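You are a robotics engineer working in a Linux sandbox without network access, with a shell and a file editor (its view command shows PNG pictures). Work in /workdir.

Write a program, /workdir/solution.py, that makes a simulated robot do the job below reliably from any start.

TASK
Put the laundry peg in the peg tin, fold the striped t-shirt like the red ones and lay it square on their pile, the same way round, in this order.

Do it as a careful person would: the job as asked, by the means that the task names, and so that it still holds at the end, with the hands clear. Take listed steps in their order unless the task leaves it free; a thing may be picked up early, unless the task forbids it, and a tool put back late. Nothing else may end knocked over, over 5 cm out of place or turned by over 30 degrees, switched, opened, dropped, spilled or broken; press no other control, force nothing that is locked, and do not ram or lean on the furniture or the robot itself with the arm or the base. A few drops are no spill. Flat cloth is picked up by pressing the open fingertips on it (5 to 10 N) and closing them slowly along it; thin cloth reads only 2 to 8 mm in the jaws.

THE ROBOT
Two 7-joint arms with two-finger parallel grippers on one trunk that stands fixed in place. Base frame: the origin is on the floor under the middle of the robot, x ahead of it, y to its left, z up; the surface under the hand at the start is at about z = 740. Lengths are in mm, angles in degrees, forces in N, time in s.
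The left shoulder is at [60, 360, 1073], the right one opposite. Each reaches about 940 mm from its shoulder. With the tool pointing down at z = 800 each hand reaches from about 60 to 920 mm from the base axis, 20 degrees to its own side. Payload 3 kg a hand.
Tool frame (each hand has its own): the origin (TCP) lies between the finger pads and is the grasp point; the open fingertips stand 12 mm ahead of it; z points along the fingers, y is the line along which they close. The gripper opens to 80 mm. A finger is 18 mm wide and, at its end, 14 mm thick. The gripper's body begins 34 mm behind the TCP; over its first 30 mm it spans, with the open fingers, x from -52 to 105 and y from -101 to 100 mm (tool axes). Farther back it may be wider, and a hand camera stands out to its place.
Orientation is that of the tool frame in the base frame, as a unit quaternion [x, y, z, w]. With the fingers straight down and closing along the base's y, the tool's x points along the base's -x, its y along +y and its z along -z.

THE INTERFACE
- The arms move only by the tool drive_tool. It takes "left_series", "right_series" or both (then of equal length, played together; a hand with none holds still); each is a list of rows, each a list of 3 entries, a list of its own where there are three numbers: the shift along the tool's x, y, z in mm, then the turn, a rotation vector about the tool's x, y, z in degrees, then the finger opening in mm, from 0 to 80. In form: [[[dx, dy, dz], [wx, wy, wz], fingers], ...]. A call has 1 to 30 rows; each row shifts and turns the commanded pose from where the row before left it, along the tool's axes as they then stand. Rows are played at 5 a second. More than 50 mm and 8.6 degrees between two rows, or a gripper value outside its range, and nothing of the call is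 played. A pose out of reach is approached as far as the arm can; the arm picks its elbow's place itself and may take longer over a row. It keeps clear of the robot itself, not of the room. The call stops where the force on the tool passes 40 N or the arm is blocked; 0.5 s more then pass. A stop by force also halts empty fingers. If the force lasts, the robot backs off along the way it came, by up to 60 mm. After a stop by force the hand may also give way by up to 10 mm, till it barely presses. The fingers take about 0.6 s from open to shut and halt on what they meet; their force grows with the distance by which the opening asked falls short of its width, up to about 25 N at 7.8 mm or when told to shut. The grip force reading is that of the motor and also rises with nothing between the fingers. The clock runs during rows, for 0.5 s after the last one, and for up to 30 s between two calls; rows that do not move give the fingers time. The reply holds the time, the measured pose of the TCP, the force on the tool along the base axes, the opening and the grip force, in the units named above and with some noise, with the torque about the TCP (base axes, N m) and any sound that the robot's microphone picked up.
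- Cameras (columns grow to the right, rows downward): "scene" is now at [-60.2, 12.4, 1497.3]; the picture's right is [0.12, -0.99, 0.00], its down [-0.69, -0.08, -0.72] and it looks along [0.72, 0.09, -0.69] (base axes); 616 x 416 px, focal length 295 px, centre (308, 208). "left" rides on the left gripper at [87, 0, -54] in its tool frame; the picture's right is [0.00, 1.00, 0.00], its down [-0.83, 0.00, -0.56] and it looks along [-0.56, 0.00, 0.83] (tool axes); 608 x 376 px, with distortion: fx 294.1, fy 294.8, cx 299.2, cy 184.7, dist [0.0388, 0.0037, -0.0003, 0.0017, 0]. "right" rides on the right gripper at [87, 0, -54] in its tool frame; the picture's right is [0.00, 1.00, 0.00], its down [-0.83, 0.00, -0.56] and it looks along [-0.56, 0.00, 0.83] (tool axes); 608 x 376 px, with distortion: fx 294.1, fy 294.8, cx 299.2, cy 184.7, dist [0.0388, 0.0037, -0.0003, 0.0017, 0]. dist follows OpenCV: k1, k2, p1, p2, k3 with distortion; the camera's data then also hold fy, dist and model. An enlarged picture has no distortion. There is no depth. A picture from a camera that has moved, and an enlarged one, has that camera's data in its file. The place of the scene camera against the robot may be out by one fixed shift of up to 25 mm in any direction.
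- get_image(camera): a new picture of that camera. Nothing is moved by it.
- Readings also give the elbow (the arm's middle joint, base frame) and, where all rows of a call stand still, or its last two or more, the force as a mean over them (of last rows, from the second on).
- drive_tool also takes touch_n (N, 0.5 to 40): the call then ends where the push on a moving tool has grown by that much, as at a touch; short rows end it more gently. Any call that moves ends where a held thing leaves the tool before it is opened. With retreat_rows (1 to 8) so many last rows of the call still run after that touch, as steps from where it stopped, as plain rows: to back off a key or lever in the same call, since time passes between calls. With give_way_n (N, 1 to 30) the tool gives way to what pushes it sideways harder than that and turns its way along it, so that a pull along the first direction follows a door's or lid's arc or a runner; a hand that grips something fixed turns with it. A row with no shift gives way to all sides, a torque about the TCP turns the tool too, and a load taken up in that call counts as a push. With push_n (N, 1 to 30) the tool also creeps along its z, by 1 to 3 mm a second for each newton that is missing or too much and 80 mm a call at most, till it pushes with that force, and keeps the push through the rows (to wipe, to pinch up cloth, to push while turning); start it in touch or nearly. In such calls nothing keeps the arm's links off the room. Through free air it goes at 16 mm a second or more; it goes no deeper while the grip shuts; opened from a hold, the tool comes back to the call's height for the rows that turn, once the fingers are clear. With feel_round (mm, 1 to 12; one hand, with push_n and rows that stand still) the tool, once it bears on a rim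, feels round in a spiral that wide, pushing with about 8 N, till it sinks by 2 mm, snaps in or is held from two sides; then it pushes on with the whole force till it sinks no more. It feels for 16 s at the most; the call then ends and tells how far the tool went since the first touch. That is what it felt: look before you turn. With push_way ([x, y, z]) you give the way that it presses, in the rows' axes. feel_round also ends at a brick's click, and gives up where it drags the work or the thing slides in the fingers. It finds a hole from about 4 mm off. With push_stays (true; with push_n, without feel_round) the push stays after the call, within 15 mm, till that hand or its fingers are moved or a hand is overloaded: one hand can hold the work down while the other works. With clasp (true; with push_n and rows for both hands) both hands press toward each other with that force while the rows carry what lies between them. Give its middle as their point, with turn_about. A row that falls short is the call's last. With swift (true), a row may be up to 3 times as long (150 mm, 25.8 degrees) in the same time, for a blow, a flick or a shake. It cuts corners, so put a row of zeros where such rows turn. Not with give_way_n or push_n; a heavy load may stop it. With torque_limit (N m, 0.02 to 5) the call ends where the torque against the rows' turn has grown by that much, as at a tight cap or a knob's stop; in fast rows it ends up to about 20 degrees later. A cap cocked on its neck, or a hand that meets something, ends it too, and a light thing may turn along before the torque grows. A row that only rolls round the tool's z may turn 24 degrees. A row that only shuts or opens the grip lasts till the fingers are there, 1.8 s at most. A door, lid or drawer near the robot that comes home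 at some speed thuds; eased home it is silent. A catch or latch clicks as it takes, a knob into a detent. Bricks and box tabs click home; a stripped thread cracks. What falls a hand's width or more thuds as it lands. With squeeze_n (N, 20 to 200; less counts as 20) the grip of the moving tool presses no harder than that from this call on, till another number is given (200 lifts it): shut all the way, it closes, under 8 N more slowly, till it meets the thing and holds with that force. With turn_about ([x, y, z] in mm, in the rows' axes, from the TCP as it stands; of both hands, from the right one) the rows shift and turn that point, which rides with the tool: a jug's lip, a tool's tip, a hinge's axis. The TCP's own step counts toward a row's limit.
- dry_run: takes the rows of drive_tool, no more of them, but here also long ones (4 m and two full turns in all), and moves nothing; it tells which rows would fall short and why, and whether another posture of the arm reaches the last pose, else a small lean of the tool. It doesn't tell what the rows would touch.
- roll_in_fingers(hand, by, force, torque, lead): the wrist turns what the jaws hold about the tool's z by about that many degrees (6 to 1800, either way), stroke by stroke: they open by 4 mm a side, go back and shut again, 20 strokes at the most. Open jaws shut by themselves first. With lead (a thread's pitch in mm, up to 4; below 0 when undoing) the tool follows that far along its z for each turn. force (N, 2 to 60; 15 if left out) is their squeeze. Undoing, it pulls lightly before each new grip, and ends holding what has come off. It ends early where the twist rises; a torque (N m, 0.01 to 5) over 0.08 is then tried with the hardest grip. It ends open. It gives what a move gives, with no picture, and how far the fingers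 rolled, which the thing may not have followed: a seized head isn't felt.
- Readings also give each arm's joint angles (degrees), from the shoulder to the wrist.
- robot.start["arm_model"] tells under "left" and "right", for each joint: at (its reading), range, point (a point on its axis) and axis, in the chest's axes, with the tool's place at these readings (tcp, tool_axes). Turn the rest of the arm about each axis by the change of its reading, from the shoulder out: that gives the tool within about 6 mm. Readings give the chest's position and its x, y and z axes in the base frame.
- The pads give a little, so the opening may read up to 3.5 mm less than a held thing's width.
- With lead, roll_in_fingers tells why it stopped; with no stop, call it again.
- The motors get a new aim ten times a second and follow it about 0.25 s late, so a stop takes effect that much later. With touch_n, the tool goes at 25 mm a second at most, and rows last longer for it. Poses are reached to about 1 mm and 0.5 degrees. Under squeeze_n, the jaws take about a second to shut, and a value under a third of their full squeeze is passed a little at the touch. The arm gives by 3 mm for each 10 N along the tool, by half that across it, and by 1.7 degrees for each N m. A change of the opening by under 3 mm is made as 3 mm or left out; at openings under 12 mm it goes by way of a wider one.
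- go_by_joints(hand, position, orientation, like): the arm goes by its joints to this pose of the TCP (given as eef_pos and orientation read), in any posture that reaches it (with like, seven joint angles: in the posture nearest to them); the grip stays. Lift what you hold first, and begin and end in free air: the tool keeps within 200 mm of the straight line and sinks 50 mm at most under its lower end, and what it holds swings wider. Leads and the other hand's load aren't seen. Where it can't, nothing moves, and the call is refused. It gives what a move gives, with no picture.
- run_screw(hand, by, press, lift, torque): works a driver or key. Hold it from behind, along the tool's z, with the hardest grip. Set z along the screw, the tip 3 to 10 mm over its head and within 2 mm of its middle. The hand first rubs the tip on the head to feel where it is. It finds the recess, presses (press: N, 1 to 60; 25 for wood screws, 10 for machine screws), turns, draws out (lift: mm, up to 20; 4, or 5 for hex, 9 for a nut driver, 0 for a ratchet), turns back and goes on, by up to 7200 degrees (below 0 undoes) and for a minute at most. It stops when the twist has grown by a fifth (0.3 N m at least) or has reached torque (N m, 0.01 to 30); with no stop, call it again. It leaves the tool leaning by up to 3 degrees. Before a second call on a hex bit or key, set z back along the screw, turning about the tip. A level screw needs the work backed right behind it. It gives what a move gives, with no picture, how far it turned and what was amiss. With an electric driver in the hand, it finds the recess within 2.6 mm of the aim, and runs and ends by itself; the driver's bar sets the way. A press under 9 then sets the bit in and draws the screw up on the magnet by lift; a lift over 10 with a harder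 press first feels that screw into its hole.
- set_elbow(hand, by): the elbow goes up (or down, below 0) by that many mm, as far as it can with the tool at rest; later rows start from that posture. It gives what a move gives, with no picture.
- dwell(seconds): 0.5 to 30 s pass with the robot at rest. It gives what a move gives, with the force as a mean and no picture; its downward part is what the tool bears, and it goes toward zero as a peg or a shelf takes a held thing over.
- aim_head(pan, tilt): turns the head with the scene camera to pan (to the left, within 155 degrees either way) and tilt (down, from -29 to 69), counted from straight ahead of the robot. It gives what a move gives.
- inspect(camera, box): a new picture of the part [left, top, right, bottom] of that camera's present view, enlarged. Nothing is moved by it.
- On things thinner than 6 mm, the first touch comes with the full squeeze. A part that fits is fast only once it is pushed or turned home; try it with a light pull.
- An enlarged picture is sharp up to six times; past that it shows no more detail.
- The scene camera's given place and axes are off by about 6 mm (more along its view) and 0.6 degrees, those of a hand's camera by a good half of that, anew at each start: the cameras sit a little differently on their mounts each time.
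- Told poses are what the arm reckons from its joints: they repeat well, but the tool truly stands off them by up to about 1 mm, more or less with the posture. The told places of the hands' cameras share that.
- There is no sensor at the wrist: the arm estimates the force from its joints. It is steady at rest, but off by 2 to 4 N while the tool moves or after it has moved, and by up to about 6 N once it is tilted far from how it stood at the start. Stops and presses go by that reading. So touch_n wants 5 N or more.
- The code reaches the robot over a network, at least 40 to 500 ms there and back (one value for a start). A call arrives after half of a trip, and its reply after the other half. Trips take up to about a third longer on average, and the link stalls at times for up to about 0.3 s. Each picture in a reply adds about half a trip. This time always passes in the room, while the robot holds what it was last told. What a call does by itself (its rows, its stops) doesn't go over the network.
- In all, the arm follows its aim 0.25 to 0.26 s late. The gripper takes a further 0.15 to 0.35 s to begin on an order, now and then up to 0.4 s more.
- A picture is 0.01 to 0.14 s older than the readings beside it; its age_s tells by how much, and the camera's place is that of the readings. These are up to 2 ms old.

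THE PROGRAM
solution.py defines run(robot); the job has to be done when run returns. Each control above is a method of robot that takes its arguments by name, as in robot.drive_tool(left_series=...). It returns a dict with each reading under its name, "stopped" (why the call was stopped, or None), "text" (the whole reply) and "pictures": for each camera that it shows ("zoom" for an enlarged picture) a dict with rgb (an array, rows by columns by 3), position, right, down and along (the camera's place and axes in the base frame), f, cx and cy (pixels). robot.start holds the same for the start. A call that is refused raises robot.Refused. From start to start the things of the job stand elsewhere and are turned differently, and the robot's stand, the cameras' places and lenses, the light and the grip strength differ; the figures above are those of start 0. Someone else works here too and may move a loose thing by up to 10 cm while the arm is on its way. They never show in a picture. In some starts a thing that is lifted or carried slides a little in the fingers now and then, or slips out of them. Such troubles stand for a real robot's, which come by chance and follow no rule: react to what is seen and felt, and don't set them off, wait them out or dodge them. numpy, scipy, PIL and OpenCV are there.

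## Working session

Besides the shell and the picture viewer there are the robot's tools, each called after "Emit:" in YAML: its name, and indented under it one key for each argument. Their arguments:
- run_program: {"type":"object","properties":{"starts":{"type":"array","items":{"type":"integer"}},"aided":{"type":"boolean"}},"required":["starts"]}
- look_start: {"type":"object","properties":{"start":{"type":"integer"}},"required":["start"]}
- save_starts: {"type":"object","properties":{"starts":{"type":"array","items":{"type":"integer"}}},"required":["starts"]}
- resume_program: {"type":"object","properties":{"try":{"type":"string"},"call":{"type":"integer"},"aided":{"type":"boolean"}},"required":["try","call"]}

Start 0 reads:
time_s: 0.0
left_eef_pos: [523.5, 356.6, 1073.1]
left_orientation: [0.001, 1.0, 0.0, 0.0]
left_contact_force: [0.0, 0.0, 0.0]
left_moment: [0.0, 0.0, 0.0]
left_width: 79.9
left_grasp_force: 0.1
left_joint angles: [0.5, -14.4, -0.2, 134.3, 0.0, 60.2, 0.4]
left_elbow: [61.3, 360.0, 1400.2]
right_eef_pos: [665.6, -147.6, 1062.4]
right_orientation: [0.0, 1.0, 0.0, 0.0]
right_contact_force: [0.0, 0.0, 0.0]
right_moment: [0.0, 0.0, 0.0]
right_width: 79.9
right_grasp_force: 0.0
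right_joint angles: [15.3, 16.8, 4.5, 97.5, -1.4, 65.8, 20.3]
right_elbow: [222.0, -308.9, 1351.9]
chest position: [0.0, 0.2, 1072.9]
chest axes: [[1.0, -0.0004, 0.0], [0.0004, 1.0, 0.0], [0.0, 0.0, 1.0]]
head pan, tilt: [6.8, 43.9]
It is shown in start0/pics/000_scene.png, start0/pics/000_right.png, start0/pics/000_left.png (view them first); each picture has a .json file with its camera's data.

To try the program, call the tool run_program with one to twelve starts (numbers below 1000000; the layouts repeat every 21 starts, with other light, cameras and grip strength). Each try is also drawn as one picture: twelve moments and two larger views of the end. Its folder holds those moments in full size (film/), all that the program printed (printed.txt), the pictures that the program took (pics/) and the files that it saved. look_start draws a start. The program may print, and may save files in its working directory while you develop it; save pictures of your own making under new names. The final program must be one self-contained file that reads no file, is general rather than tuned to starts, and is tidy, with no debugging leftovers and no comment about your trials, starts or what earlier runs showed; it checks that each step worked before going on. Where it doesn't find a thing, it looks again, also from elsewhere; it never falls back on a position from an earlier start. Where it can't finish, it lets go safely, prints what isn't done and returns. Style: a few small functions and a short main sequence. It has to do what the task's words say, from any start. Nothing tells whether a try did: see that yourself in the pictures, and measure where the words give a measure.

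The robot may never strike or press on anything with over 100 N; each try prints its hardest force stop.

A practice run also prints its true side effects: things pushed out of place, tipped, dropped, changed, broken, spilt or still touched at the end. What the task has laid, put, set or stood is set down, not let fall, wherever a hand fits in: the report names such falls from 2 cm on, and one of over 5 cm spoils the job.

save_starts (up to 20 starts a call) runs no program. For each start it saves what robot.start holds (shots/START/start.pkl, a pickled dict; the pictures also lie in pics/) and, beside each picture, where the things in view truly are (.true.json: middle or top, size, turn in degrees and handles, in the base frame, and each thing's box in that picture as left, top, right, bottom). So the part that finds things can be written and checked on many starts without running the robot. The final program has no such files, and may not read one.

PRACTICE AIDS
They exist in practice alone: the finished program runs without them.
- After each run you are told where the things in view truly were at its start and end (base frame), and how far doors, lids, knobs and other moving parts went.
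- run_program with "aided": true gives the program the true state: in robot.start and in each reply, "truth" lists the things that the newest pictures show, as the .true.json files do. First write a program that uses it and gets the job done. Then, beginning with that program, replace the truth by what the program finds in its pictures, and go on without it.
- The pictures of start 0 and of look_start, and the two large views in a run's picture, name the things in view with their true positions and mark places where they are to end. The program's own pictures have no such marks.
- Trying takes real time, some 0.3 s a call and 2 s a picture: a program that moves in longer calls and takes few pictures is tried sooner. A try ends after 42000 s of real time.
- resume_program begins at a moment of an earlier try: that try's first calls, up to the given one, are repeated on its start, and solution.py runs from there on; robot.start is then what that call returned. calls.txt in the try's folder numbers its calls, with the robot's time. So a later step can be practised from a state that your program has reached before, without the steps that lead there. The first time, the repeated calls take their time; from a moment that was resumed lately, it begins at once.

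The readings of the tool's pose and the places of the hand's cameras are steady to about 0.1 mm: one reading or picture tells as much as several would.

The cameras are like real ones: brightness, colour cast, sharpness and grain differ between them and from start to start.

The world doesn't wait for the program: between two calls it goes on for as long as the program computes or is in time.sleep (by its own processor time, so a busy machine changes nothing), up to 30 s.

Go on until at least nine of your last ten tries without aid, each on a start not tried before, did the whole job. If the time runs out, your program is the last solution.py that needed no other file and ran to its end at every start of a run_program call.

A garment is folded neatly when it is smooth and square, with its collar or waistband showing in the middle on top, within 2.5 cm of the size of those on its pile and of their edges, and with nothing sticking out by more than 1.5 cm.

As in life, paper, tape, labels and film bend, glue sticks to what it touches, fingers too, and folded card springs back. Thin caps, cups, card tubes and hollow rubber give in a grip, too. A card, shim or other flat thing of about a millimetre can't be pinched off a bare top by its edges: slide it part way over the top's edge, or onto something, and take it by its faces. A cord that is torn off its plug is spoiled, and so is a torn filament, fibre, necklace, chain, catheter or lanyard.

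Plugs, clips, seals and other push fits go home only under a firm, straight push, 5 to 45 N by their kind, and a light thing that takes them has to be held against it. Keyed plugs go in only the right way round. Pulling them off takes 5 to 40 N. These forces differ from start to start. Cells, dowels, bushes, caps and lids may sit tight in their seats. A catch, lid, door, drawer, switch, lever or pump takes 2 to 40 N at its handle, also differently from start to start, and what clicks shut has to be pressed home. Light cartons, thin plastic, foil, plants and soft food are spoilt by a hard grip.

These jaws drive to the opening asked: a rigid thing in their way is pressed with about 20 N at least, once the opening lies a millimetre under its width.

```bash
cd /workdir; ls -laR . | head -50; cat start0/pics/*.json; nproc; free -g; python3 -c "import cv2, scipy, numpy; print(cv2.__version__, scipy.__version__, numpy.__version__)"; pip list 2>/dev/null | head -80
```

```text
.:
total 16
drwxr-xr-x  4 agent agent 4096 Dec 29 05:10 .
drwxr-xr-x 22 root  root  4096 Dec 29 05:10 ..
drwxr-xr-x  2 agent agent 4096 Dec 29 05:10 pics
drwxr-xr-x  3 agent agent 4096 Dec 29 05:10 start0

./pics:
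total 8
drwxr-xr-x 2 agent agent 4096 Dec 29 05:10 .
drwxr-xr-x 4 agent agent 4096 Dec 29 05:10 ..

./start0:
total 12
drwxr-xr-x 3 agent agent 4096 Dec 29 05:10 .
drwxr-xr-x 4 agent agent 4096 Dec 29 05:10 ..
drwxr-xr-x 2 agent agent 4096 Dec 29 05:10 pics

./start0/pics:
total 980
drwxr-xr-x 2 agent agent   4096 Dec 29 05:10 .
drwxr-xr-x 3 agent agent   4096 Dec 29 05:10 ..
-rw-r--r-- 1 agent agent    270 Jan  1  1970 000_left.json
-rw-r--r-- 1 agent agent 327598 Jan  1  1970 000_left.png
-rw-r--r-- 1 agent agent    272 Jan  1  1970 000_right.json
-rw-r--r-- 1 agent agent 270764 Jan  1  1970 000_right.png
-rw-r--r-- 1 agent agent    192 Jan  1  1970 000_scene.json
-rw-r--r-- 1 agent agent 377883 Jan  1  1970 000_scene.png
{"position": [437.4, 357.3, 1125.8], "right": [0.002, 1.0, 0.001], "down": [0.8279, -0.0022, 0.5609], "along": [0.5609, -0.0003, -0.8279], "f": 294.1, "cx": 299.2, "cy": 184.7, "fy": 294.8, "dist": [0.0388, 0.0037, -0.0003, 0.0017, 0], "model": "radial", "age_s": 0.138}{"position": [578.2, -147.7, 1116.0], "right": [0.0011, 1.0, 0.0012], "down": [0.8276, -0.0016, 0.5613], "along": [0.5613, 0.0004, -0.8276], "f": 294.1, "cx": 299.2, "cy": 184.7, "fy": 294.8, "dist": [0.0388, 0.0037, -0.0003, 0.0017, 0], "model": "radial", "age_s": 0.112}{"position": [-60.2, 12.4, 1497.3], "right": [0.1181, -0.993, 0.0], "down": [-0.6881, -0.0819, -0.721], "along": [0.716, 0.0852, -0.6929], "f": 295.2, "cx": 308.0, "cy": 208.0, "age_s": 0.137}2
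               total        used        free      shared  buff/cache   available
Mem:               3           0           3           0           0           3
Swap:              0           0           0
4.12.0 1.16.1 2.3.5
```

View /workdir/start0/pics/000_scene.png

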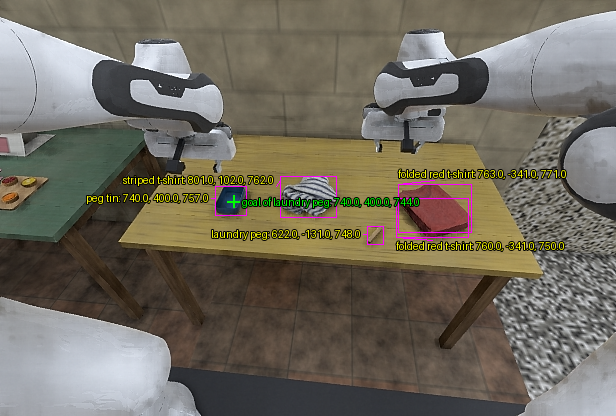

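View /workdir/start0/pics/000_right.png

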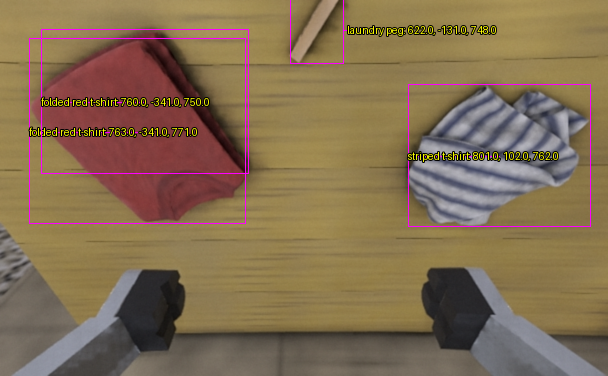

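View /workdir/start0/pics/000_left.png

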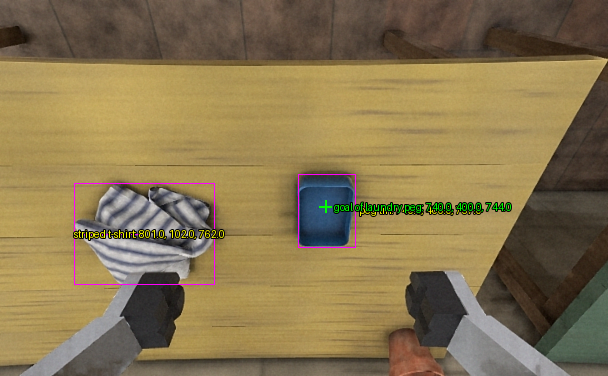

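Emit:
save_starts:
  starts: [0,1,2,3,4,5,6,7,8,9,10,11,12,13,14,15,16,17,18,19]

```text
shots/0: start.pkl, pics/000_scene.true.json, pics/000_right.true.json, pics/000_left.true.json
shots/1: start.pkl, pics/000_scene.true.json, pics/000_right.true.json, pics/000_left.true.json
shots/2: start.pkl, pics/000_scene.true.json, pics/000_right.true.json, pics/000_left.true.json
shots/3: start.pkl, pics/000_scene.true.json, pics/000_right.true.json, pics/000_left.true.json
shots/4: start.pkl, pics/000_scene.true.json, pics/000_right.true.json, pics/000_left.true.json
shots/5: start.pkl, pics/000_scene.true.json, pics/000_right.true.json, pics/000_left.true.json
shots/6: start.pkl, pics/000_scene.true.json, pics/000_right.true.json, pics/000_left.true.json
shots/7: start.pkl, pics/000_scene.true.json, pics/000_right.true.json, pics/000_left.true.json
shots/8: start.pkl, pics/000_scene.true.json, pics/000_right.true.json, pics/000_left.true.json
shots/9: start.pkl, pics/000_scene.true.json, pics/000_right.true.json, pics/000_left.true.json
shots/10: start.pkl, pics/000_scene.true.json, pics/000_right.true.json, pics/000_left.true.json
shots/11: start.pkl, pics/000_scene.true.json, pics/000_right.true.json, pics/000_left.true.json
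shots/12: start.pkl, pics/000_scene.true.json, pics/000_right.true.json, pics/000_left.true.json
shots/13: start.pkl, pics/000_scene.true.json, pics/000_right.true.json, pics/000_left.true.json
shots/14: start.pkl, pics/000_scene.true.json, pics/000_right.true.json, pics/000_left.true.json
shots/15: start.pkl, pics/000_scene.true.json, pics/000_right.true.json, pics/000_left.true.json
shots/16: start.pkl, pics/000_scene.true.json, pics/000_right.true.json, pics/000_left.true.json
shots/17: start.pkl, pics/000_scene.true.json, pics/000_right.true.json, pics/000_left.true.json
shots/18: start.pkl, pics/000_scene.true.json, pics/000_right.true.json, pics/000_left.true.json
shots/19: start.pkl, pics/000_scene.true.json, pics/000_right.true.json, pics/000_left.true.json
```

Emit:
save_starts:
  starts: [20,21,22,23]

```text
shots/20: start.pkl, pics/000_scene.true.json, pics/000_right.true.json, pics/000_left.true.json
shots/21: start.pkl, pics/000_scene.true.json, pics/000_right.true.json, pics/000_left.true.json
shots/22: start.pkl, pics/000_scene.true.json, pics/000_right.true.json, pics/000_left.true.json
shots/23: start.pkl, pics/000_scene.true.json, pics/000_right.true.json, pics/000_left.true.json
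```

```bash
cd /workdir; ls -R shots/0; cat shots/0/pics/000_scene.true.json; echo; python3 -c "
import pickle
s=pickle.load(open('shots/0/start.pkl','rb'))
for k,v in s.items():
    if k=='pictures':
        for c,p in v.items(): print(c,{a:(b if a!='rgb' else b.shape) for a,b in p.items()})
    else: print(k,v)
"; python3 -m pip list 2>/dev/null; which gcc g++ cc clang; python3 --version; ls $(python3 -c "import numpy,os;print(os.path.dirname(os.path.dirname(numpy.__file__)))")
```

```text
shots/0:
pics
start.pkl

shots/0/pics:
000_left.json
000_left.png
000_left.true.json
000_right.json
000_right.png
000_right.true.json
000_scene.json
000_scene.png
000_scene.true.json
{"time_s": 0.0, "things": [{"name": "laundry peg", "centre": [622.0, -131.0, 748.0], "size": [80.0, 13.0, 17.0], "yaw": -34.0, "tilt": 0, "foot_top_z": [740.0, 757.0], "box": [367, 226, 383, 244]}, {"name": "tin", "top": [740.0, 400.0, 744.0], "size": [119.0, 79.0], "yaw": 0.0}, {"name": "striped t-shirt", "centre": [801.0, 102.0, 762.0], "corners": [[812.0, 7.0, 756.0], [904.0, 142.0, 750.0], [735.0, 213.0, 745.0], [692.0, 75.0, 755.0]], "top_z": 805.0, "own_corners": [[752.0, 74.0, 743.0], [804.0, 108.0, 742.0], [839.0, 43.0, 741.0], [747.0, 212.0, 742.0]], "lies_open": 0.22, "neck": [843.0, 141.0, 742.0], "box": [280, 176, 336, 217]}, {"name": "folded red t-shirt", "centre": [763.0, -341.0, 771.0], "size": [189.0, 229.0, 21.0], "yaw": -64.0, "tilt": 0, "foot_top_z": [761.0, 782.0], "box": [398, 184, 471, 232]}, {"name": "folded red t-shirt", "centre": [760.0, -341.0, 750.0], "size": [189.0, 229.0, 21.0], "yaw": -67.0, "tilt": 0, "foot_top_z": [738.0, 762.0], "box": [396, 198, 468, 237]}, {"name": "peg tin", "centre": [740.0, 400.0, 757.0], "size": [125.0, 85.0, 35.0], "yaw": 0.0, "tilt": 0, "foot_top_z":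 [740.0, 775.0], "box": [215, 186, 246, 215]}]}
stopped None
text time_s: 0.0
left_eef_pos: [523.5, 356.6, 1073.1]
left_orientation: [0.001, 1.0, 0.0, 0.0]
left_contact_force: [0.0, 0.0, 0.0]
left_moment: [0.0, 0.0, 0.0]
left_width: 79.9
left_grasp_force: 0.1
left_joint angles: [0.5, -14.4, -0.2, 134.3, 0.0, 60.2, 0.4]
left_elbow: [61.3, 360.0, 1400.2]
right_eef_pos: [665.6, -147.6, 1062.4]
right_orientation: [0.0, 1.0, 0.0, 0.0]
right_contact_force: [0.0, 0.0, 0.0]
right_moment: [0.0, 0.0, 0.0]
right_width: 79.9
right_grasp_force: 0.0
right_joint angles: [15.3, 16.8, 4.5, 97.5, -1.4, 65.8, 20.3]
right_elbow: [222.0, -308.9, 1351.9]
chest position: [0.0, 0.2, 1072.9]
chest axes: [[1.0, -0.0004, 0.0], [0.0004, 1.0, 0.0], [0.0, 0.0, 1.0]]
head pan, tilt: [6.8, 43.9]
time_s 0.0
left_eef_pos [523.5, 356.6, 1073.1]
left_orientation [0.001, 1.0, 0.0, 0.0]
left_contact_force [0.0, 0.0, 0.0]
left_moment [0.0, 0.0, 0.0]
left_width 79.9
left_grasp_force 0.1
left_joint angles [0.5, -14.4, -0.2, 134.3, 0.0, 60.2, 0.4]
left_elbow [61.3, 360.0, 1400.2]
right_eef_pos [665.6, -147.6, 1062.4]
right_orientation [0.0, 1.0, 0.0, 0.0]
right_contact_force [0.0, 0.0, 0.0]
right_moment [0.0, 0.0, 0.0]
right_width 79.9
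right_grasp_force 0.0
right_joint angles [15.3, 16.8, 4.5, 97.5, -1.4, 65.8, 20.3]
right_elbow [222.0, -308.9, 1351.9]
chest position [0.0, 0.2, 1072.9]
chest axes [[1.0, -0.0004, 0.0], [0.0004, 1.0, 0.0], [0.0, 0.0, 1.0]]
head pan, tilt [6.8, 43.9]
scene {'position': array([ -60.2,   12.4, 1497.3]), 'right': array([ 0.1181, -0.993 ,  0.    ]), 'down': array([-0.6881, -0.0819, -0.721 ]), 'along': array([ 0.716 ,  0.0852, -0.6929]), 'f': 295.2, 'cx': 308.0, 'cy': 208.0, 'age_s': 0.137, 'rgb': (416, 616, 3)}
right {'position': array([ 578.2, -147.7, 1116. ]), 'right': array([0.0011, 1.    , 0.0012]), 'down': array([ 0.8276, -0.0016,  0.5613]), 'along': array([ 5.613e-01,  4.000e-04, -8.276e-01]), 'f': 294.1, 'cx': 299.2, 'cy': 184.7, 'fy': 294.8, 'dist': array([ 0.0388,  0.0037, -0.0003,  0.0017,  0.    ]), 'model': 'radial', 'age_s': 0.112, 'rgb': (376, 608, 3)}
left {'position': array([ 437.4,  357.3, 1125.8]), 'right': array([0.002, 1.   , 0.001]), 'down': array([ 0.8279, -0.0022,  0.5609]), 'along': array([ 5.609e-01, -3.000e-04, -8.279e-01]), 'f': 294.1, 'cx': 299.2, 'cy': 184.7, 'fy': 294.8, 'dist': array([ 0.0388,  0.0037, -0.0003,  0.0017,  0.    ]), 'model': 'radial', 'age_s': 0.138, 'rgb': (376, 608, 3)}
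arm_model {'left': {'at': [0.55, -14.4, -0.15, 134.28, -0.05, 60.15, 0.37], 'range': [[-164.0, 164.0], [-99.0, 99.0], [-164.0, 164.0], [6.0, 174.0], [-164.0, 164.0], [-33.0, 179.0], [-209.0, 119.0]], 'point': [[60.0, 360.0, 0.0], [60.0, 360.0, 0.0], [-18.6, 360.8, 306.1], [61.3, 360.2, 326.6], [435.4, 357.5, 206.9], [435.4, 357.5, 206.9], [523.3, 356.8, 99.8]], 'axis': [[0.0, 0.0, -1.0], [0.0096, 1.0, 0.0], [0.2487, -0.0024, -0.9686], [0.007, 1.0, -0.0007], [-0.8671, 0.0064, 0.4981], [0.0074, 1.0, 0.0], [0.0005, 0.0, 1.0]], 'slides': [False, False, False, False, False, False, False], 'tcp': [523.3, 356.9, -0.2], 'tool_axes': [[-1.0, 0.0009, 0.0005], [0.0009, 1.0, 0.0], [-0.0005, 0.0, -1.0]]}, 'right': {'at': [15.34, 16.77, 4.51, 97.53, -1.43, 65.76, 20.27], 'range': [[-164.0, 164.0], [-99.0, 99.0], [-164.0, 164.0], [6.0, 174.0], [-164.0, 164.0], [-33.0, 179.0], [-209.0, 119.0]], 'point': [[60.0, -360.0, 0.0], [60.0, -360.0, 0.0], [147.9, -335.9, 302.6], [222.1, -308.8, 278.8], [583.1, -177.8, 196.3], [583.1, -177.8, 196.3], [665.7, -147.4, 89.3]], 'axis': [[0.0, 0.0, 1.0], [-0.2645, 0.9644, 0.0], [0.2782, 0.0763, 0.9575], [-0.3364, 0.9415, 0.0227], [0.8555, 0.3155, -0.4106], [-0.3461, 0.9382, 0.0], [-0.0001, -0.0001, -1.0]], 'slides': [False, False, False, False, False, False, False], 'tcp': [665.7, -147.4, -10.7], 'tool_axes': [[-1.0, 0.0004, 0.0001], [0.0004, 1.0, -0.0001], [-0.0001, -0.0001, -1.0]]}}
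Python 3.13.15
OpenGL
PIL
__pycache__
absl
absl_py-2.2.2.dist-info
etils
etils-1.12.0.dist-info
fsspec
fsspec-2024.12.0.dist-info
glfw
glfw-2.10.0.dist-info
importlib_resources
importlib_resources-6.4.4.dist-info
mujoco
mujoco-3.10.0.dist-info
mujoco.libs
numpy
numpy-2.3.5.dist-info
numpy.libs
pillow-12.3.0.dist-info
pillow.libs
pyopengl-3.1.10.dist-info
scipy
scipy-1.16.1.dist-info
scipy.libs
typing_extensions-4.15.0.dist-info
typing_extensions.py
zipp
zipp-3.21.0.dist-infowhich: no gcc in (/usr/local/sbin:/usr/local/bin:/usr/sbin:/usr/bin:/sbin:/bin)
which: no g++ in (/usr/local/sbin:/usr/local/bin:/usr/sbin:/usr/bin:/sbin:/bin)
which: no cc in (/usr/local/sbin:/usr/local/bin:/usr/sbin:/usr/bin:/sbin:/bin)
which: no clang in (/usr/local/sbin:/usr/local/bin:/usr/sbin:/usr/bin:/sbin:/bin)
```

```bash
cd /workdir; python3 -c "
import pickle,numpy as np,cv2,json
ims=[]
for i in range(24):
    s=pickle.load(open(f'shots/{i}/start.pkl','rb'))
    im=s['pictures']['scene']['rgb'][:,:,::-1].copy()
    print(i,im.shape,s['pictures']['scene']['position'],s['pictures']['scene']['f'],s['left_eef_pos'],s['right_eef_pos'])
    im=cv2.resize(im,(616,416))
    cv2.putText(im,str(i),(10,30),0,1,(0,0,255),2)
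    ims.append(im)
for k in range(2):
    cv2.imwrite(f'pics/m{k}.png',np.vstack([np.hstack(ims[k*12+r*3:k*12+r*3+3]) for r in range(4)]))
"
```

```text
0 (416, 616, 3) [ -60.2   12.4 1497.3] 295.2 [523.5, 356.6, 1073.1] [665.6, -147.6, 1062.4]
1 (416, 616, 3) [ -60.9    6.7 1495.5] 244.6 [496.6, 209.1, 1067.7] [572.7, -351.5, 1087.1]
2 (416, 616, 3) [ -54.1   26.  1513.3] 239.1 [621.5, 186.8, 1081.7] [636.5, -263.8, 1102.0]
3 (416, 616, 3) [ -62.1   18.4 1495.8] 258.0 [523.8, 302.3, 1014.7] [548.6, -223.1, 1045.1]
4 (416, 616, 3) [ -60.5   10.2 1496.5] 289.4 [513.6, 208.9, 1072.0] [574.1, -169.1, 1046.3]
5 (416, 616, 3) [-5.8200e+01  7.0000e-01  1.4993e+03] 292.5 [533.1, 213.7, 1027.8] [565.4, -333.0, 1003.5]
6 (416, 616, 3) [ -59.8    8.5 1497.3] 237.6 [603.8, 308.7, 1020.7] [594.9, -175.4, 1062.3]
7 (416, 616, 3) [-5.9200e+01  1.4000e+00  1.4978e+03] 253.5 [569.7, 281.7, 1059.9] [601.2, -192.2, 1099.5]
8 (416, 616, 3) [ -58.9   -2.2 1498.3] 263.8 [554.7, 134.2, 1078.1] [495.5, -313.5, 1079.7]
9 (416, 616, 3) [-5.9400e+01  1.3000e+00  1.4975e+03] 302.3 [481.7, 215.0, 1040.8] [474.7, -224.7, 1077.1]
10 (416, 616, 3) [ -60.2    7.7 1496.7] 290.7 [465.4, 233.1, 1019.8] [487.7, -196.4, 1006.3]
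11 (416, 616, 3) [ -62.2   15.8 1495.1] 259.0 [628.8, 302.1, 1052.8] [499.8, -156.1, 1083.6]
12 (416, 616, 3) [ -61.1  -14.2 1496.3] 276.6 [405.0, 67.1, 1095.0] [501.4, -318.8, 1090.8]
13 (416, 616, 3) [ -58.7   10.8 1499.7] 257.3 [500.8, 264.6, 1035.0] [526.9, -150.6, 1050.9]
14 (416, 616, 3) [ -62.1   15.2 1495. ] 273.5 [580.9, 344.1, 1022.6] [493.0, -147.8, 1050.6]
15 (416, 616, 3) [ -60.     7.9 1497.1] 253.6 [490.2, 257.4, 1085.0] [616.8, -269.1, 1050.7]
16 (416, 616, 3) [ -61.    42.1 1509.5] 248.2 [564.9, 339.4, 1006.3] [592.4, -160.9, 1047.6]
17 (416, 616, 3) [ -58.3   -1.9 1499.3] 236.2 [667.4, 156.6, 1060.7] [635.9, -267.1, 1058.2]
18 (416, 616, 3) [ -70.9  -43.5 1494.7] 279.8 [629.2, -33.4, 1018.5] [388.0, -431.0, 992.6]
19 (416, 616, 3) [ -62.9   27.  1497.5] 305.0 [570.0, 290.4, 1055.0] [650.5, -109.0, 1050.4]
20 (416, 616, 3) [ -61.     7.2 1495.5] 265.3 [587.7, 231.4, 1041.8] [524.9, -274.0, 1046.6]
21 (416, 616, 3) [ -63.2   18.  1494. ] 232.7 [617.9, 317.7, 1071.4] [567.9, -99.8, 1057.0]
22 (416, 616, 3) [ -59.2   -6.9 1498.3] 253.9 [560.4, 146.7, 997.4] [493.7, -202.5, 1014.0]
23 (416, 616, 3) [ -59.9   -2.2 1496.8] 237.4 [573.4, 219.0, 1054.6] [603.0, -312.5, 1010.1]
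```

View /workdir/pics/m0.png

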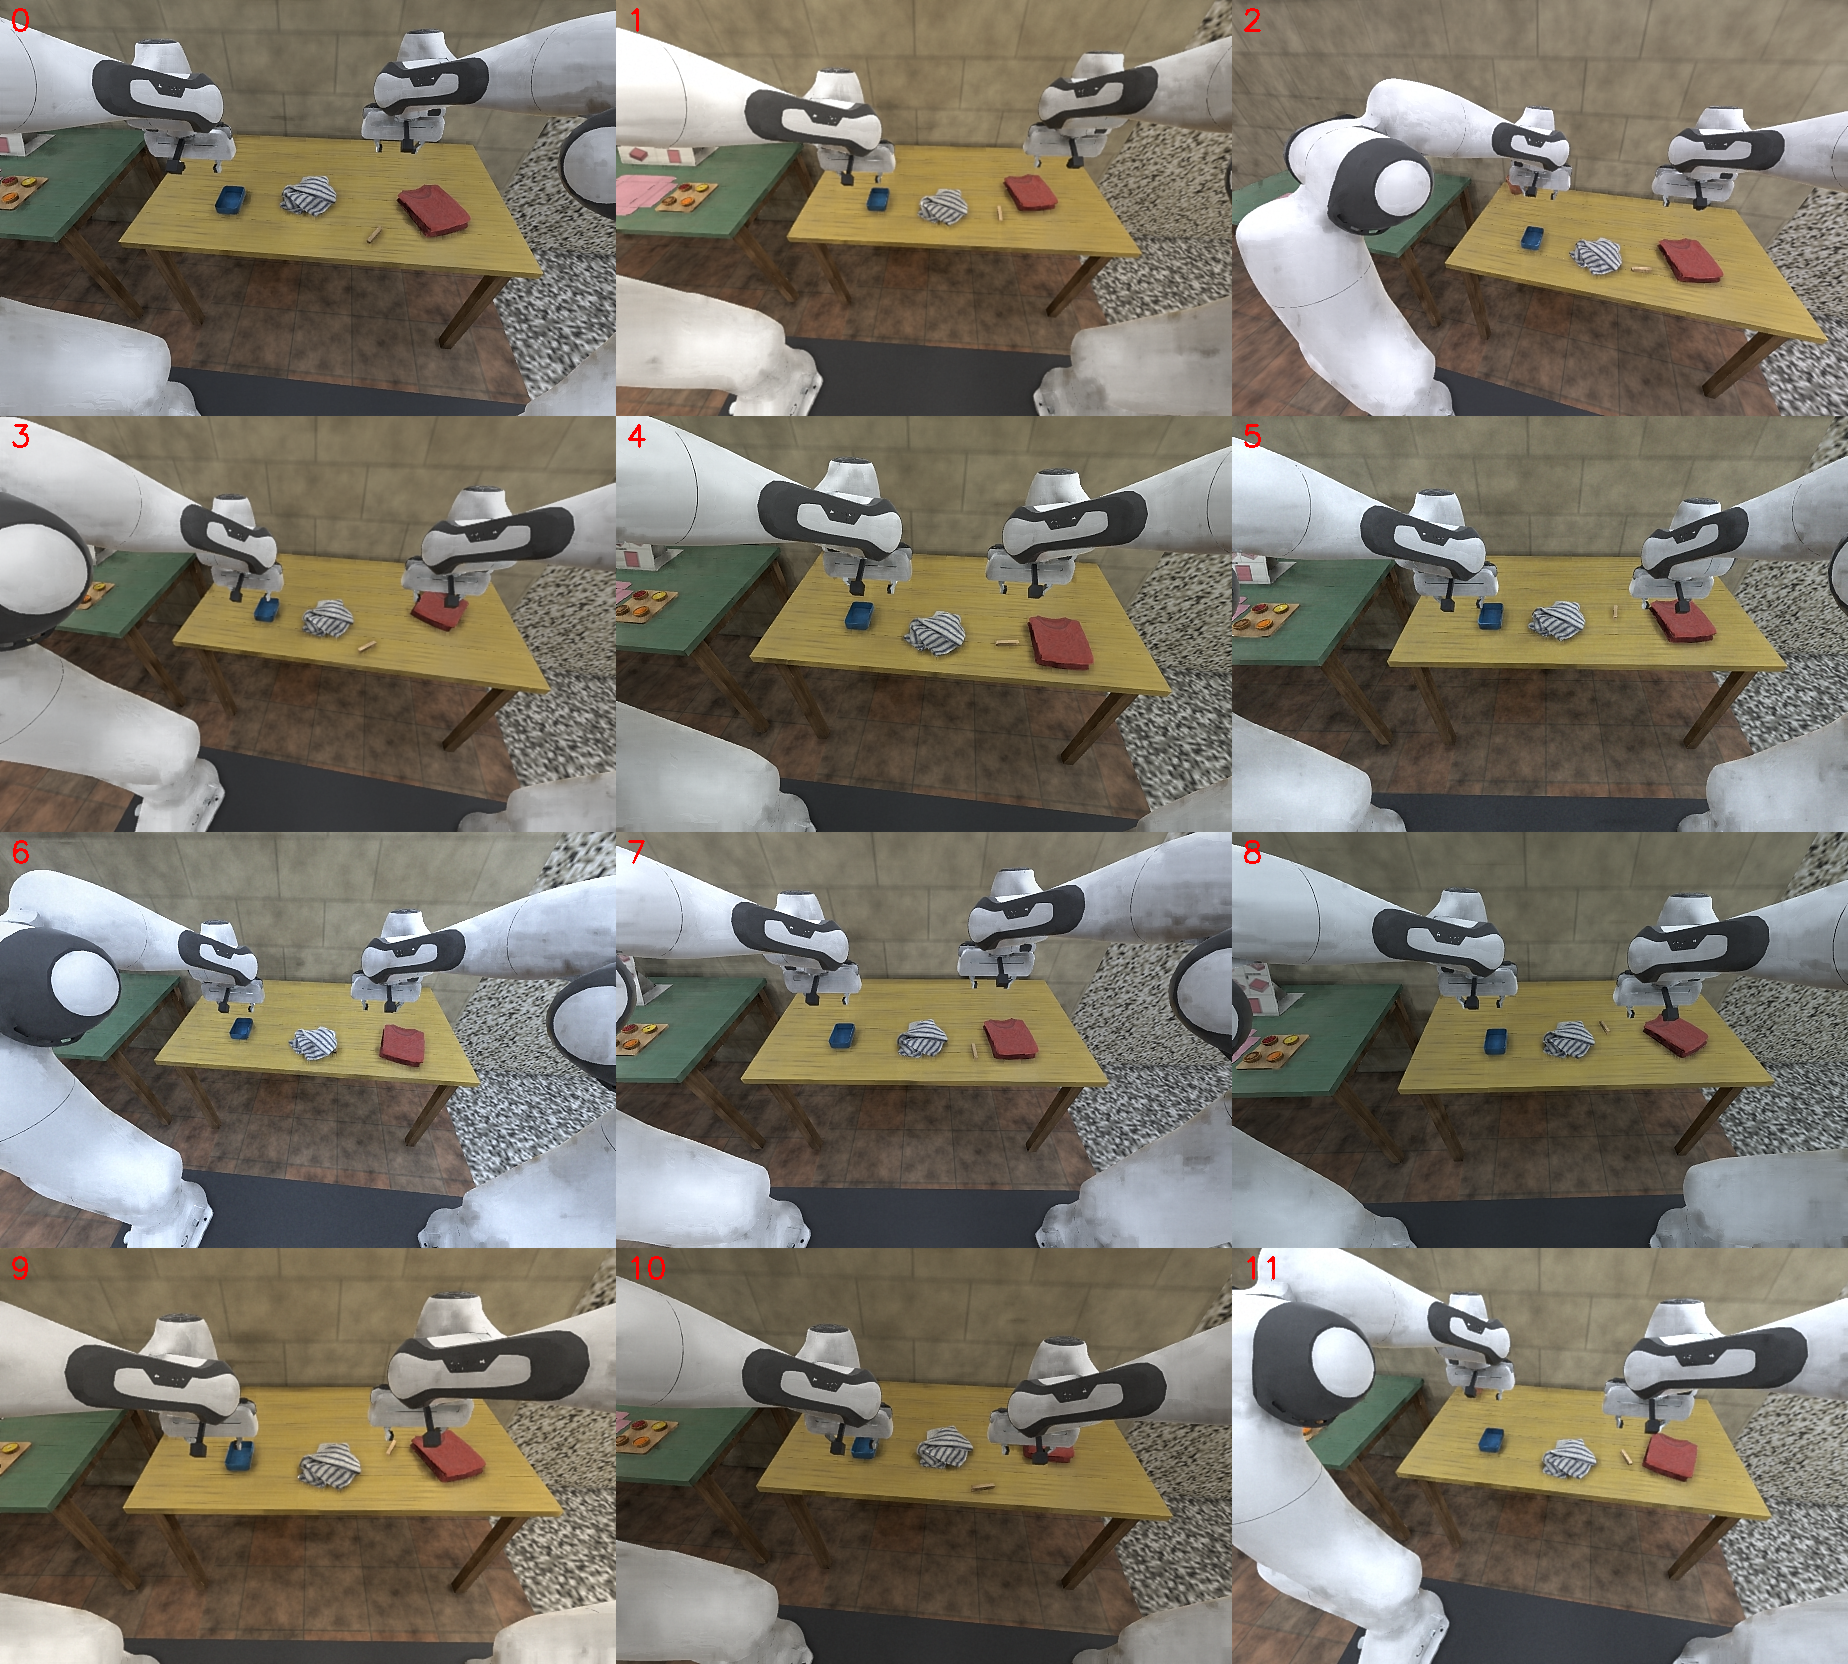

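View /workdir/pics/m1.png

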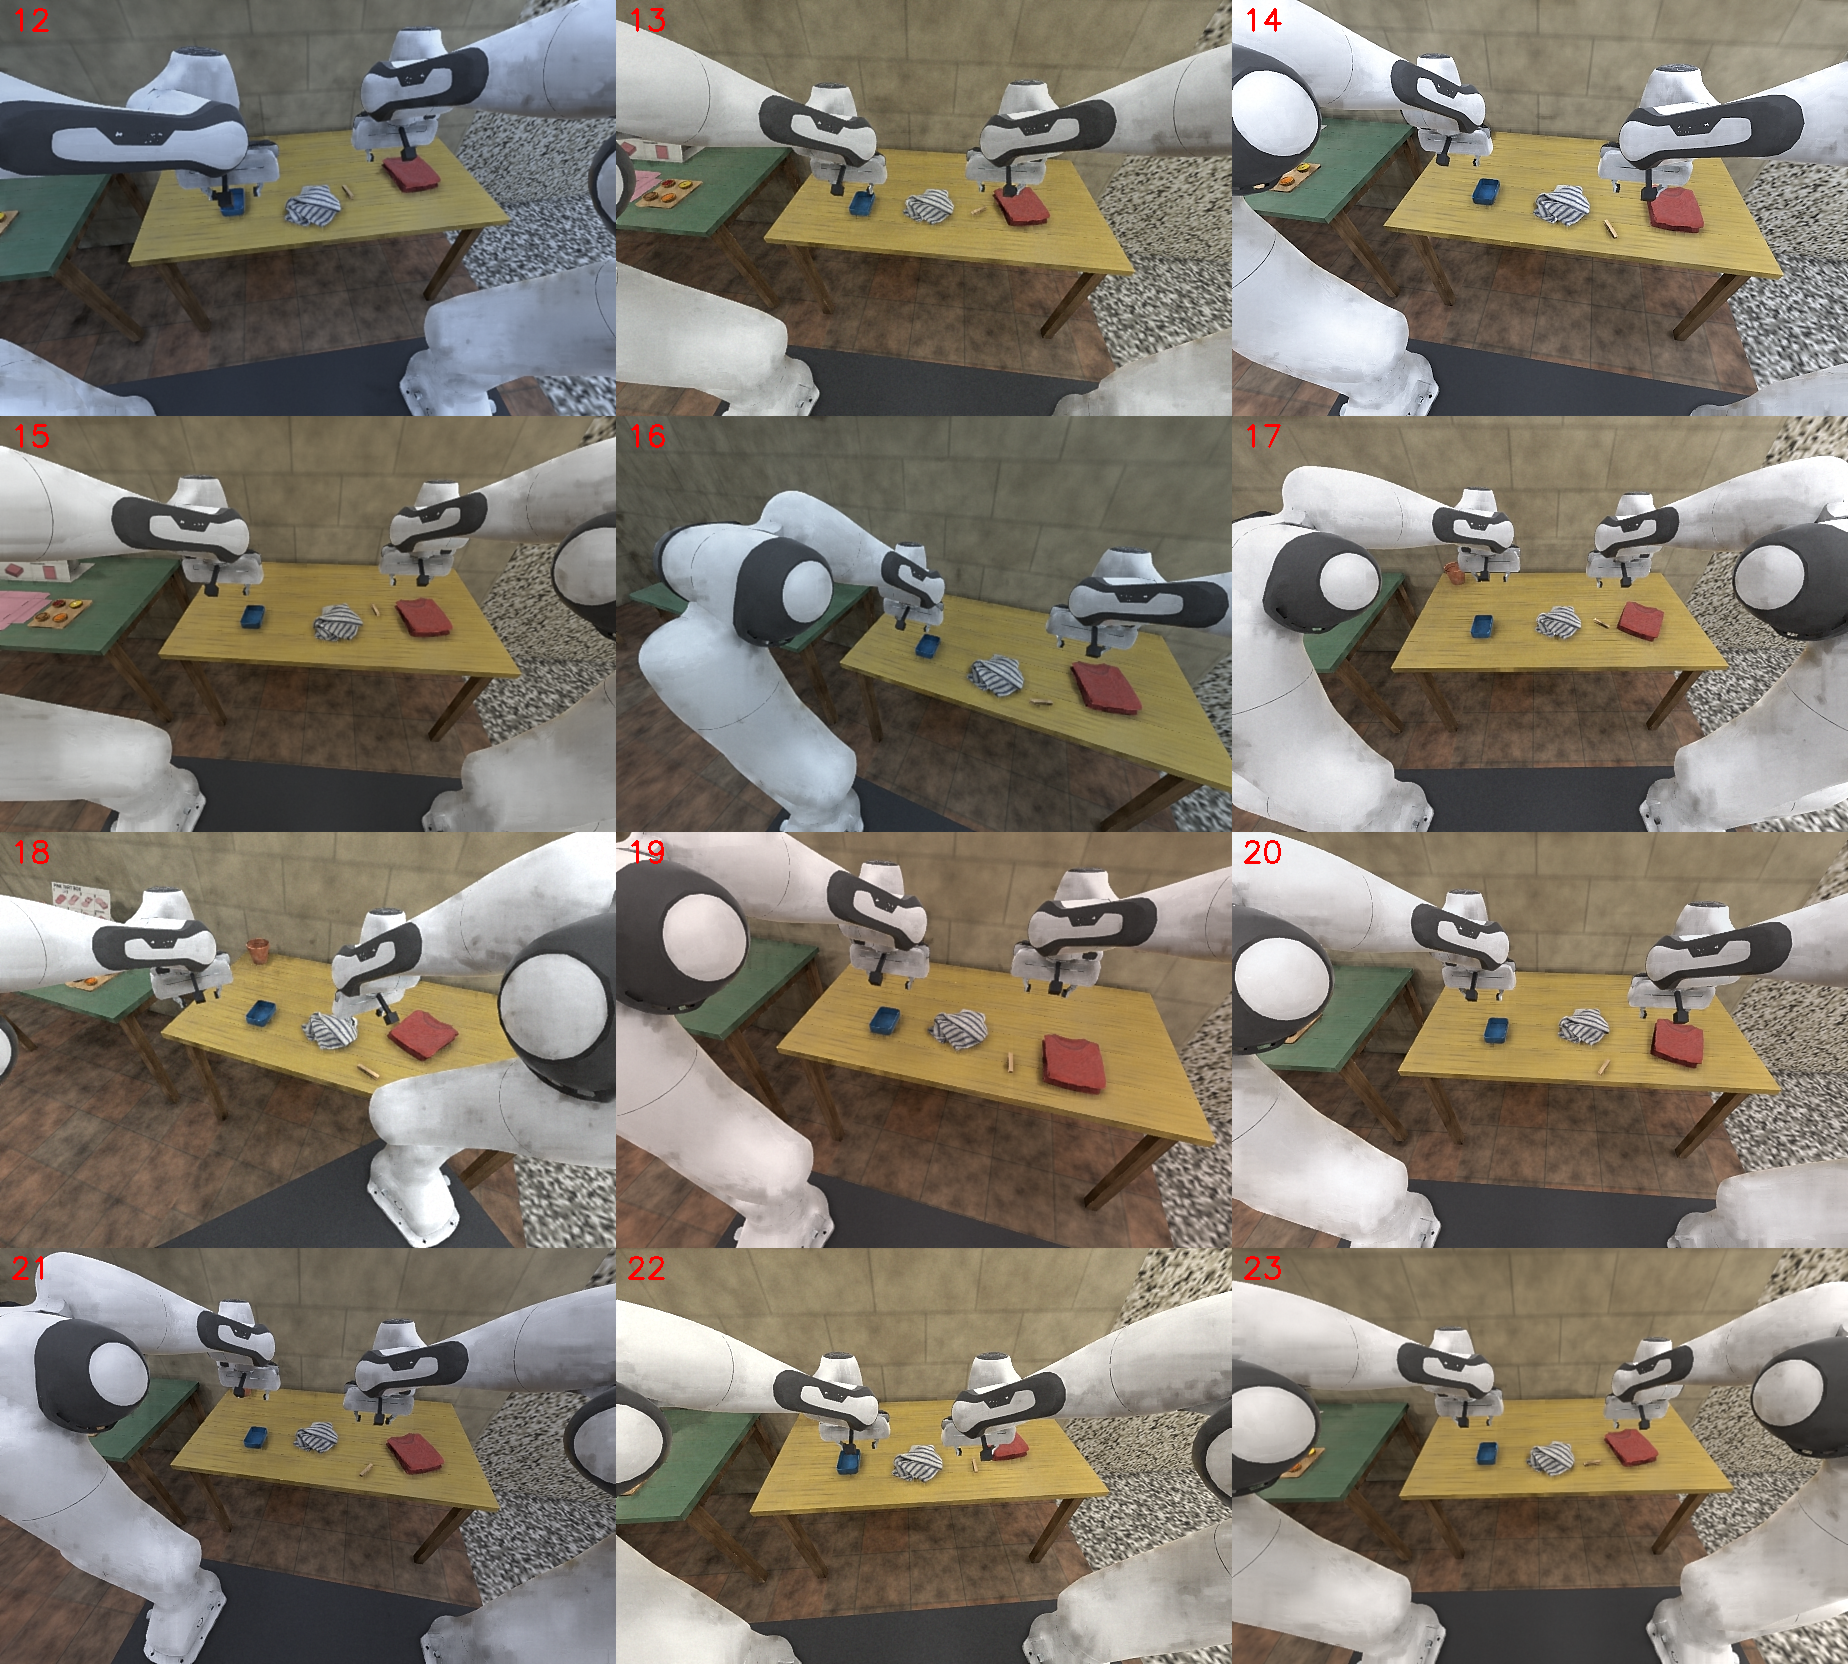

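```bash
cd /workdir; python3 -c "
import json
for i in range(24):
    seen={}
    for c in ['scene','left','right']:
        for t in json.load(open(f'shots/{i}/pics/000_{c}.true.json'))['things']:
            t.pop('box',None)
            seen[json.dumps(t)]=t
    print('---',i)
    for t in seen.values():
        if t['name']=='striped t-shirt': print('  ',t['name'],t['centre'],t['top_z'],t['lies_open'])
        elif t['name']!='tin': print('  ',t['name'],t.get('centre'),t.get('size'),t.get('yaw'),t.get('tilt'),t.get('foot_top_z'))
"
```

```text
--- 0
   laundry peg [622.0, -131.0, 748.0] [80.0, 13.0, 17.0] -34.0 0 [740.0, 757.0]
   striped t-shirt [801.0, 102.0, 762.0] 805.0 0.22
   folded red t-shirt [763.0, -341.0, 771.0] [189.0, 229.0, 21.0] -64.0 0 [761.0, 782.0]
   folded red t-shirt [760.0, -341.0, 750.0] [189.0, 229.0, 21.0] -67.0 0 [738.0, 762.0]
   peg tin [740.0, 400.0, 757.0] [125.0, 85.0, 35.0] 0.0 0 [740.0, 775.0]
--- 1
   laundry peg [690.0, -282.0, 748.0] [80.0, 13.0, 17.0] -3.0 0 [740.0, 757.0]
   striped t-shirt [721.0, -50.0, 762.0] 805.0 0.22
   peg tin [740.0, 250.0, 757.0] [125.0, 85.0, 35.0] 0.0 0 [740.0, 775.0]
   folded red t-shirt [835.0, -435.0, 771.0] [189.0, 229.0, 21.0] -78.0 0 [761.0, 782.0]
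   folded red t-shirt [834.0, -426.0, 750.0] [189.0, 229.0, 21.0] -80.0 0 [738.0, 762.0]
--- 2
   laundry peg [671.0, -228.0, 748.0] [80.0, 13.0, 17.0] -78.0 0 [740.0, 757.0]
   striped t-shirt [708.0, -57.0, 762.0] 805.0 0.22
   peg tin [740.0, 250.0, 757.0] [125.0, 85.0, 35.0] 0.0 0 [740.0, 775.0]
   folded red t-shirt [773.0, -421.0, 771.0] [189.0, 229.0, 21.0] -74.0 0 [761.0, 782.0]
   folded red t-shirt [771.0, -413.0, 750.0] [189.0, 229.0, 21.0] -77.0 0 [738.0, 762.0]
--- 3
   laundry peg [604.0, -82.0, 748.0] [80.0, 13.0, 17.0] 130.0 0 [740.0, 757.0]
   striped t-shirt [737.0, 79.0, 762.0] 805.0 0.22
   peg tin [740.0, 350.0, 757.0] [125.0, 85.0, 35.0] 0.0 0 [740.0, 775.0]
--- 4
   laundry peg [663.0, -196.0, 748.0] [80.0, 13.0, 17.0] -82.0 0 [740.0, 757.0]
   striped t-shirt [689.0, 44.0, 762.0] 805.0 0.22
   folded red t-shirt [688.0, -373.0, 771.0] [189.0, 229.0, 21.0] -90.0 0 [761.0, 782.0]
   folded red t-shirt [686.0, -371.0, 750.0] [189.0, 229.0, 21.0] -92.0 0 [738.0, 762.0]
   peg tin [740.0, 350.0, 757.0] [125.0, 85.0, 35.0] 0.0 0 [740.0, 775.0]
--- 5
   laundry peg [833.0, -294.0, 748.0] [80.0, 13.0, 17.0] 168.0 0 [740.0, 757.0]
   striped t-shirt [782.0, -70.0, 762.0] 805.0 0.22
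   peg tin [790.0, 200.0, 757.0] [125.0, 85.0, 35.0] 0.0 0 [740.0, 775.0]
   folded red t-shirt [788.0, -536.0, 771.0] [189.0, 229.0, 21.0] -81.0 0 [761.0, 782.0]
   folded red t-shirt [788.0, -527.0, 750.0] [189.0, 229.0, 21.0] -83.0 0 [738.0, 762.0]
--- 6
   laundry peg [717.0, -52.0, 748.0] [80.0, 13.0, 17.0] 0.0 0 [740.0, 757.0]
   striped t-shirt [731.0, 33.0, 763.0] 806.0 0.22
   peg tin [790.0, 400.0, 757.0] [125.0, 85.0, 35.0] 0.0 0 [740.0, 775.0]
   folded red t-shirt [754.0, -358.0, 771.0] [189.0, 229.0, 21.0] -104.0 0 [761.0, 782.0]
   folded red t-shirt [752.0, -356.0, 750.0] [189.0, 229.0, 21.0] -107.0 0 [738.0, 762.0]
--- 7
   laundry peg [664.0, -202.0, 748.0] [80.0, 13.0, 17.0] -179.0 0 [740.0, 757.0]
   striped t-shirt [735.0, 8.0, 762.0] 805.0 0.22
   peg tin [740.0, 350.0, 757.0] [125.0, 85.0, 35.0] 0.0 0 [740.0, 775.0]
   folded red t-shirt [741.0, -358.0, 771.0] [189.0, 229.0, 21.0] -84.0 0 [761.0, 782.0]
   folded red t-shirt [741.0, -352.0, 750.0] [189.0, 229.0, 21.0] -87.0 0 [738.0, 762.0]
--- 8
   laundry peg [830.0, -319.0, 748.0] [80.0, 13.0, 17.0] -166.0 0 [740.0, 757.0]
   striped t-shirt [753.0, -155.0, 762.0] 805.0 0.22
   peg tin [740.0, 150.0, 757.0] [125.0, 85.0, 35.0] 0.0 0 [740.0, 775.0]
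--- 9
   laundry peg [794.0, -301.0, 748.0] [80.0, 13.0, 17.0] -29.0 0 [740.0, 757.0]
   striped t-shirt [702.0, -75.0, 762.0] 805.0 0.22
   peg tin [740.0, 250.0, 757.0] [125.0, 85.0, 35.0] 0.0 0 [740.0, 775.0]
--- 10
   laundry peg [578.0, -136.0, 748.0] [80.0, 13.0, 17.0] 104.0 0 [740.0, 757.0]
   striped t-shirt [762.0, -1.0, 762.0] 805.0 0.22
   peg tin [740.0, 300.0, 757.0] [125.0, 85.0, 35.0] 0.0 0 [740.0, 775.0]
--- 11
   laundry peg [726.0, -218.0, 748.0] [80.0, 13.0, 17.0] 22.0 0 [740.0, 757.0]
   striped t-shirt [686.0, 9.0, 762.0] 805.0 0.22
   peg tin [740.0, 350.0, 757.0] [125.0, 85.0, 35.0] 0.0 0 [740.0, 775.0]
--- 12
   laundry peg [746.0, -308.0, 748.0] [80.0, 13.0, 17.0] -165.0 0 [740.0, 757.0]
   striped t-shirt [686.0, -159.0, 762.0] 805.0 0.22
--- 13
   laundry peg [761.0, -152.0, 748.0] [80.0, 13.0, 17.0] -54.0 0 [740.0, 757.0]
   striped t-shirt [767.0, 52.0, 762.0] 805.0 0.22
   peg tin [740.0, 350.0, 757.0] [125.0, 85.0, 35.0] 0.0 0 [740.0, 775.0]
   folded red t-shirt [813.0, -328.0, 771.0] [189.0, 229.0, 21.0] -74.0 0 [761.0, 782.0]
   folded red t-shirt [812.0, -320.0, 750.0] [189.0, 229.0, 21.0] -77.0 0 [738.0, 762.0]
--- 14
   laundry peg [621.0, -143.0, 748.0] [80.0, 13.0, 17.0] 26.0 0 [740.0, 757.0]
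   striped t-shirt [722.0, 32.0, 762.0] 805.0 0.22
   peg tin [740.0, 350.0, 757.0] [125.0, 85.0, 35.0] 0.0 0 [740.0, 775.0]
--- 15
   laundry peg [836.0, -242.0, 748.0] [80.0, 13.0, 17.0] 15.0 0 [740.0, 757.0]
   striped t-shirt [737.0, -70.0, 762.0] 805.0 0.22
   folded red t-shirt [798.0, -439.0, 771.0] [189.0, 229.0, 21.0] -78.0 0 [761.0, 782.0]
   folded red t-shirt [797.0, -430.0, 750.0] [189.0, 229.0, 21.0] -81.0 0 [738.0, 762.0]
   peg tin [740.0, 300.0, 757.0] [125.0, 85.0, 35.0] 0.0 0 [740.0, 775.0]
--- 16
   laundry peg [616.0, -137.0, 748.0] [80.0, 13.0, 17.0] 106.0 0 [740.0, 757.0]
   striped t-shirt [692.0, 27.0, 762.0] 805.0 0.22
   peg tin [740.0, 350.0, 757.0] [125.0, 85.0, 35.0] 0.0 0 [740.0, 775.0]
   folded red t-shirt [777.0, -353.0, 771.0] [189.0, 229.0, 21.0] -76.0 0 [761.0, 782.0]
   folded red t-shirt [775.0, -344.0, 750.0] [189.0, 229.0, 21.0] -79.0 0 [738.0, 762.0]
--- 17
   laundry peg [765.0, -309.0, 748.0] [80.0, 13.0, 17.0] 48.0 0 [740.0, 757.0]
   striped t-shirt [777.0, -111.0, 762.0] 805.0 0.22
   peg tin [740.0, 250.0, 757.0] [125.0, 85.0, 35.0] 0.0 0 [740.0, 775.0]
   folded red t-shirt [784.0, -502.0, 771.0] [189.0, 229.0, 21.0] -118.0 0 [761.0, 782.0]
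   folded red t-shirt [782.0, -493.0, 750.0] [189.0, 229.0, 21.0] -121.0 0 [738.0, 762.0]
--- 18
   laundry peg [371.0, -471.0, 748.0] [80.0, 13.0, 17.0] -157.0 0 [740.0, 757.0]
   striped t-shirt [599.0, -465.0, 762.0] 805.0 0.22
   peg tin [806.0, -240.0, 757.0] [125.0, 85.0, 35.0] -45.0 0 [740.0, 775.0]
   folded red t-shirt [430.0, -761.0, 771.0] [189.0, 229.0, 21.0] -164.0 0 [761.0, 782.0]
   folded red t-shirt [435.0, -753.0, 750.0] [189.0, 229.0, 21.0] -167.0 0 [738.0, 762.0]
--- 19
   laundry peg [657.0, -74.0, 748.0] [80.0, 13.0, 17.0] 5.0 0 [740.0, 757.0]
   striped t-shirt [781.0, 111.0, 762.0] 805.0 0.22
   folded red t-shirt [712.0, -268.0, 771.0] [189.0, 229.0, 21.0] -89.0 0 [761.0, 782.0]
   folded red t-shirt [711.0, -266.0, 750.0] [189.0, 229.0, 21.0] -92.0 0 [738.0, 762.0]
   peg tin [740.0, 400.0, 757.0] [125.0, 85.0, 35.0] 0.0 0 [740.0, 775.0]
--- 20
   laundry peg [577.0, -176.0, 748.0] [80.0, 13.0, 17.0] 148.0 0 [740.0, 757.0]
   striped t-shirt [798.0, -118.0, 762.0] 805.0 0.22
   peg tin [740.0, 250.0, 757.0] [125.0, 85.0, 35.0] 0.0 0 [740.0, 775.0]
   folded red t-shirt [725.0, -481.0, 771.0] [189.0, 229.0, 21.0] -110.0 0 [761.0, 782.0]
   folded red t-shirt [724.0, -475.0, 750.0] [189.0, 229.0, 21.0] -112.0 0 [738.0, 762.0]
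--- 21
   laundry peg [622.0, -131.0, 748.0] [80.0, 13.0, 17.0] -34.0 0 [740.0, 757.0]
   striped t-shirt [801.0, 102.0, 762.0] 805.0 0.22
   peg tin [740.0, 400.0, 757.0] [125.0, 85.0, 35.0] 0.0 0 [740.0, 775.0]
   folded red t-shirt [763.0, -341.0, 771.0] [189.0, 229.0, 21.0] -64.0 0 [761.0, 782.0]
   folded red t-shirt [760.0, -341.0, 750.0] [189.0, 229.0, 21.0] -67.0 0 [738.0, 762.0]
--- 22
   laundry peg [690.0, -282.0, 748.0] [80.0, 13.0, 17.0] -3.0 0 [740.0, 757.0]
   striped t-shirt [721.0, -49.0, 762.0] 805.0 0.22
   peg tin [740.0, 250.0, 757.0] [125.0, 85.0, 35.0] 0.0 0 [740.0, 775.0]
--- 23
   laundry peg [671.0, -229.0, 748.0] [80.0, 13.0, 17.0] -78.0 0 [740.0, 757.0]
   striped t-shirt [708.0, -58.0, 762.0] 805.0 0.22
   folded red t-shirt [773.0, -421.0, 771.0] [189.0, 229.0, 21.0] -74.0 0 [761.0, 782.0]
   folded red t-shirt [771.0, -413.0, 750.0] [189.0, 229.0, 21.0] -77.0 0 [738.0, 762.0]
   peg tin [740.0, 250.0, 757.0] [125.0, 85.0, 35.0] 0.0 0 [740.0, 775.0]
```

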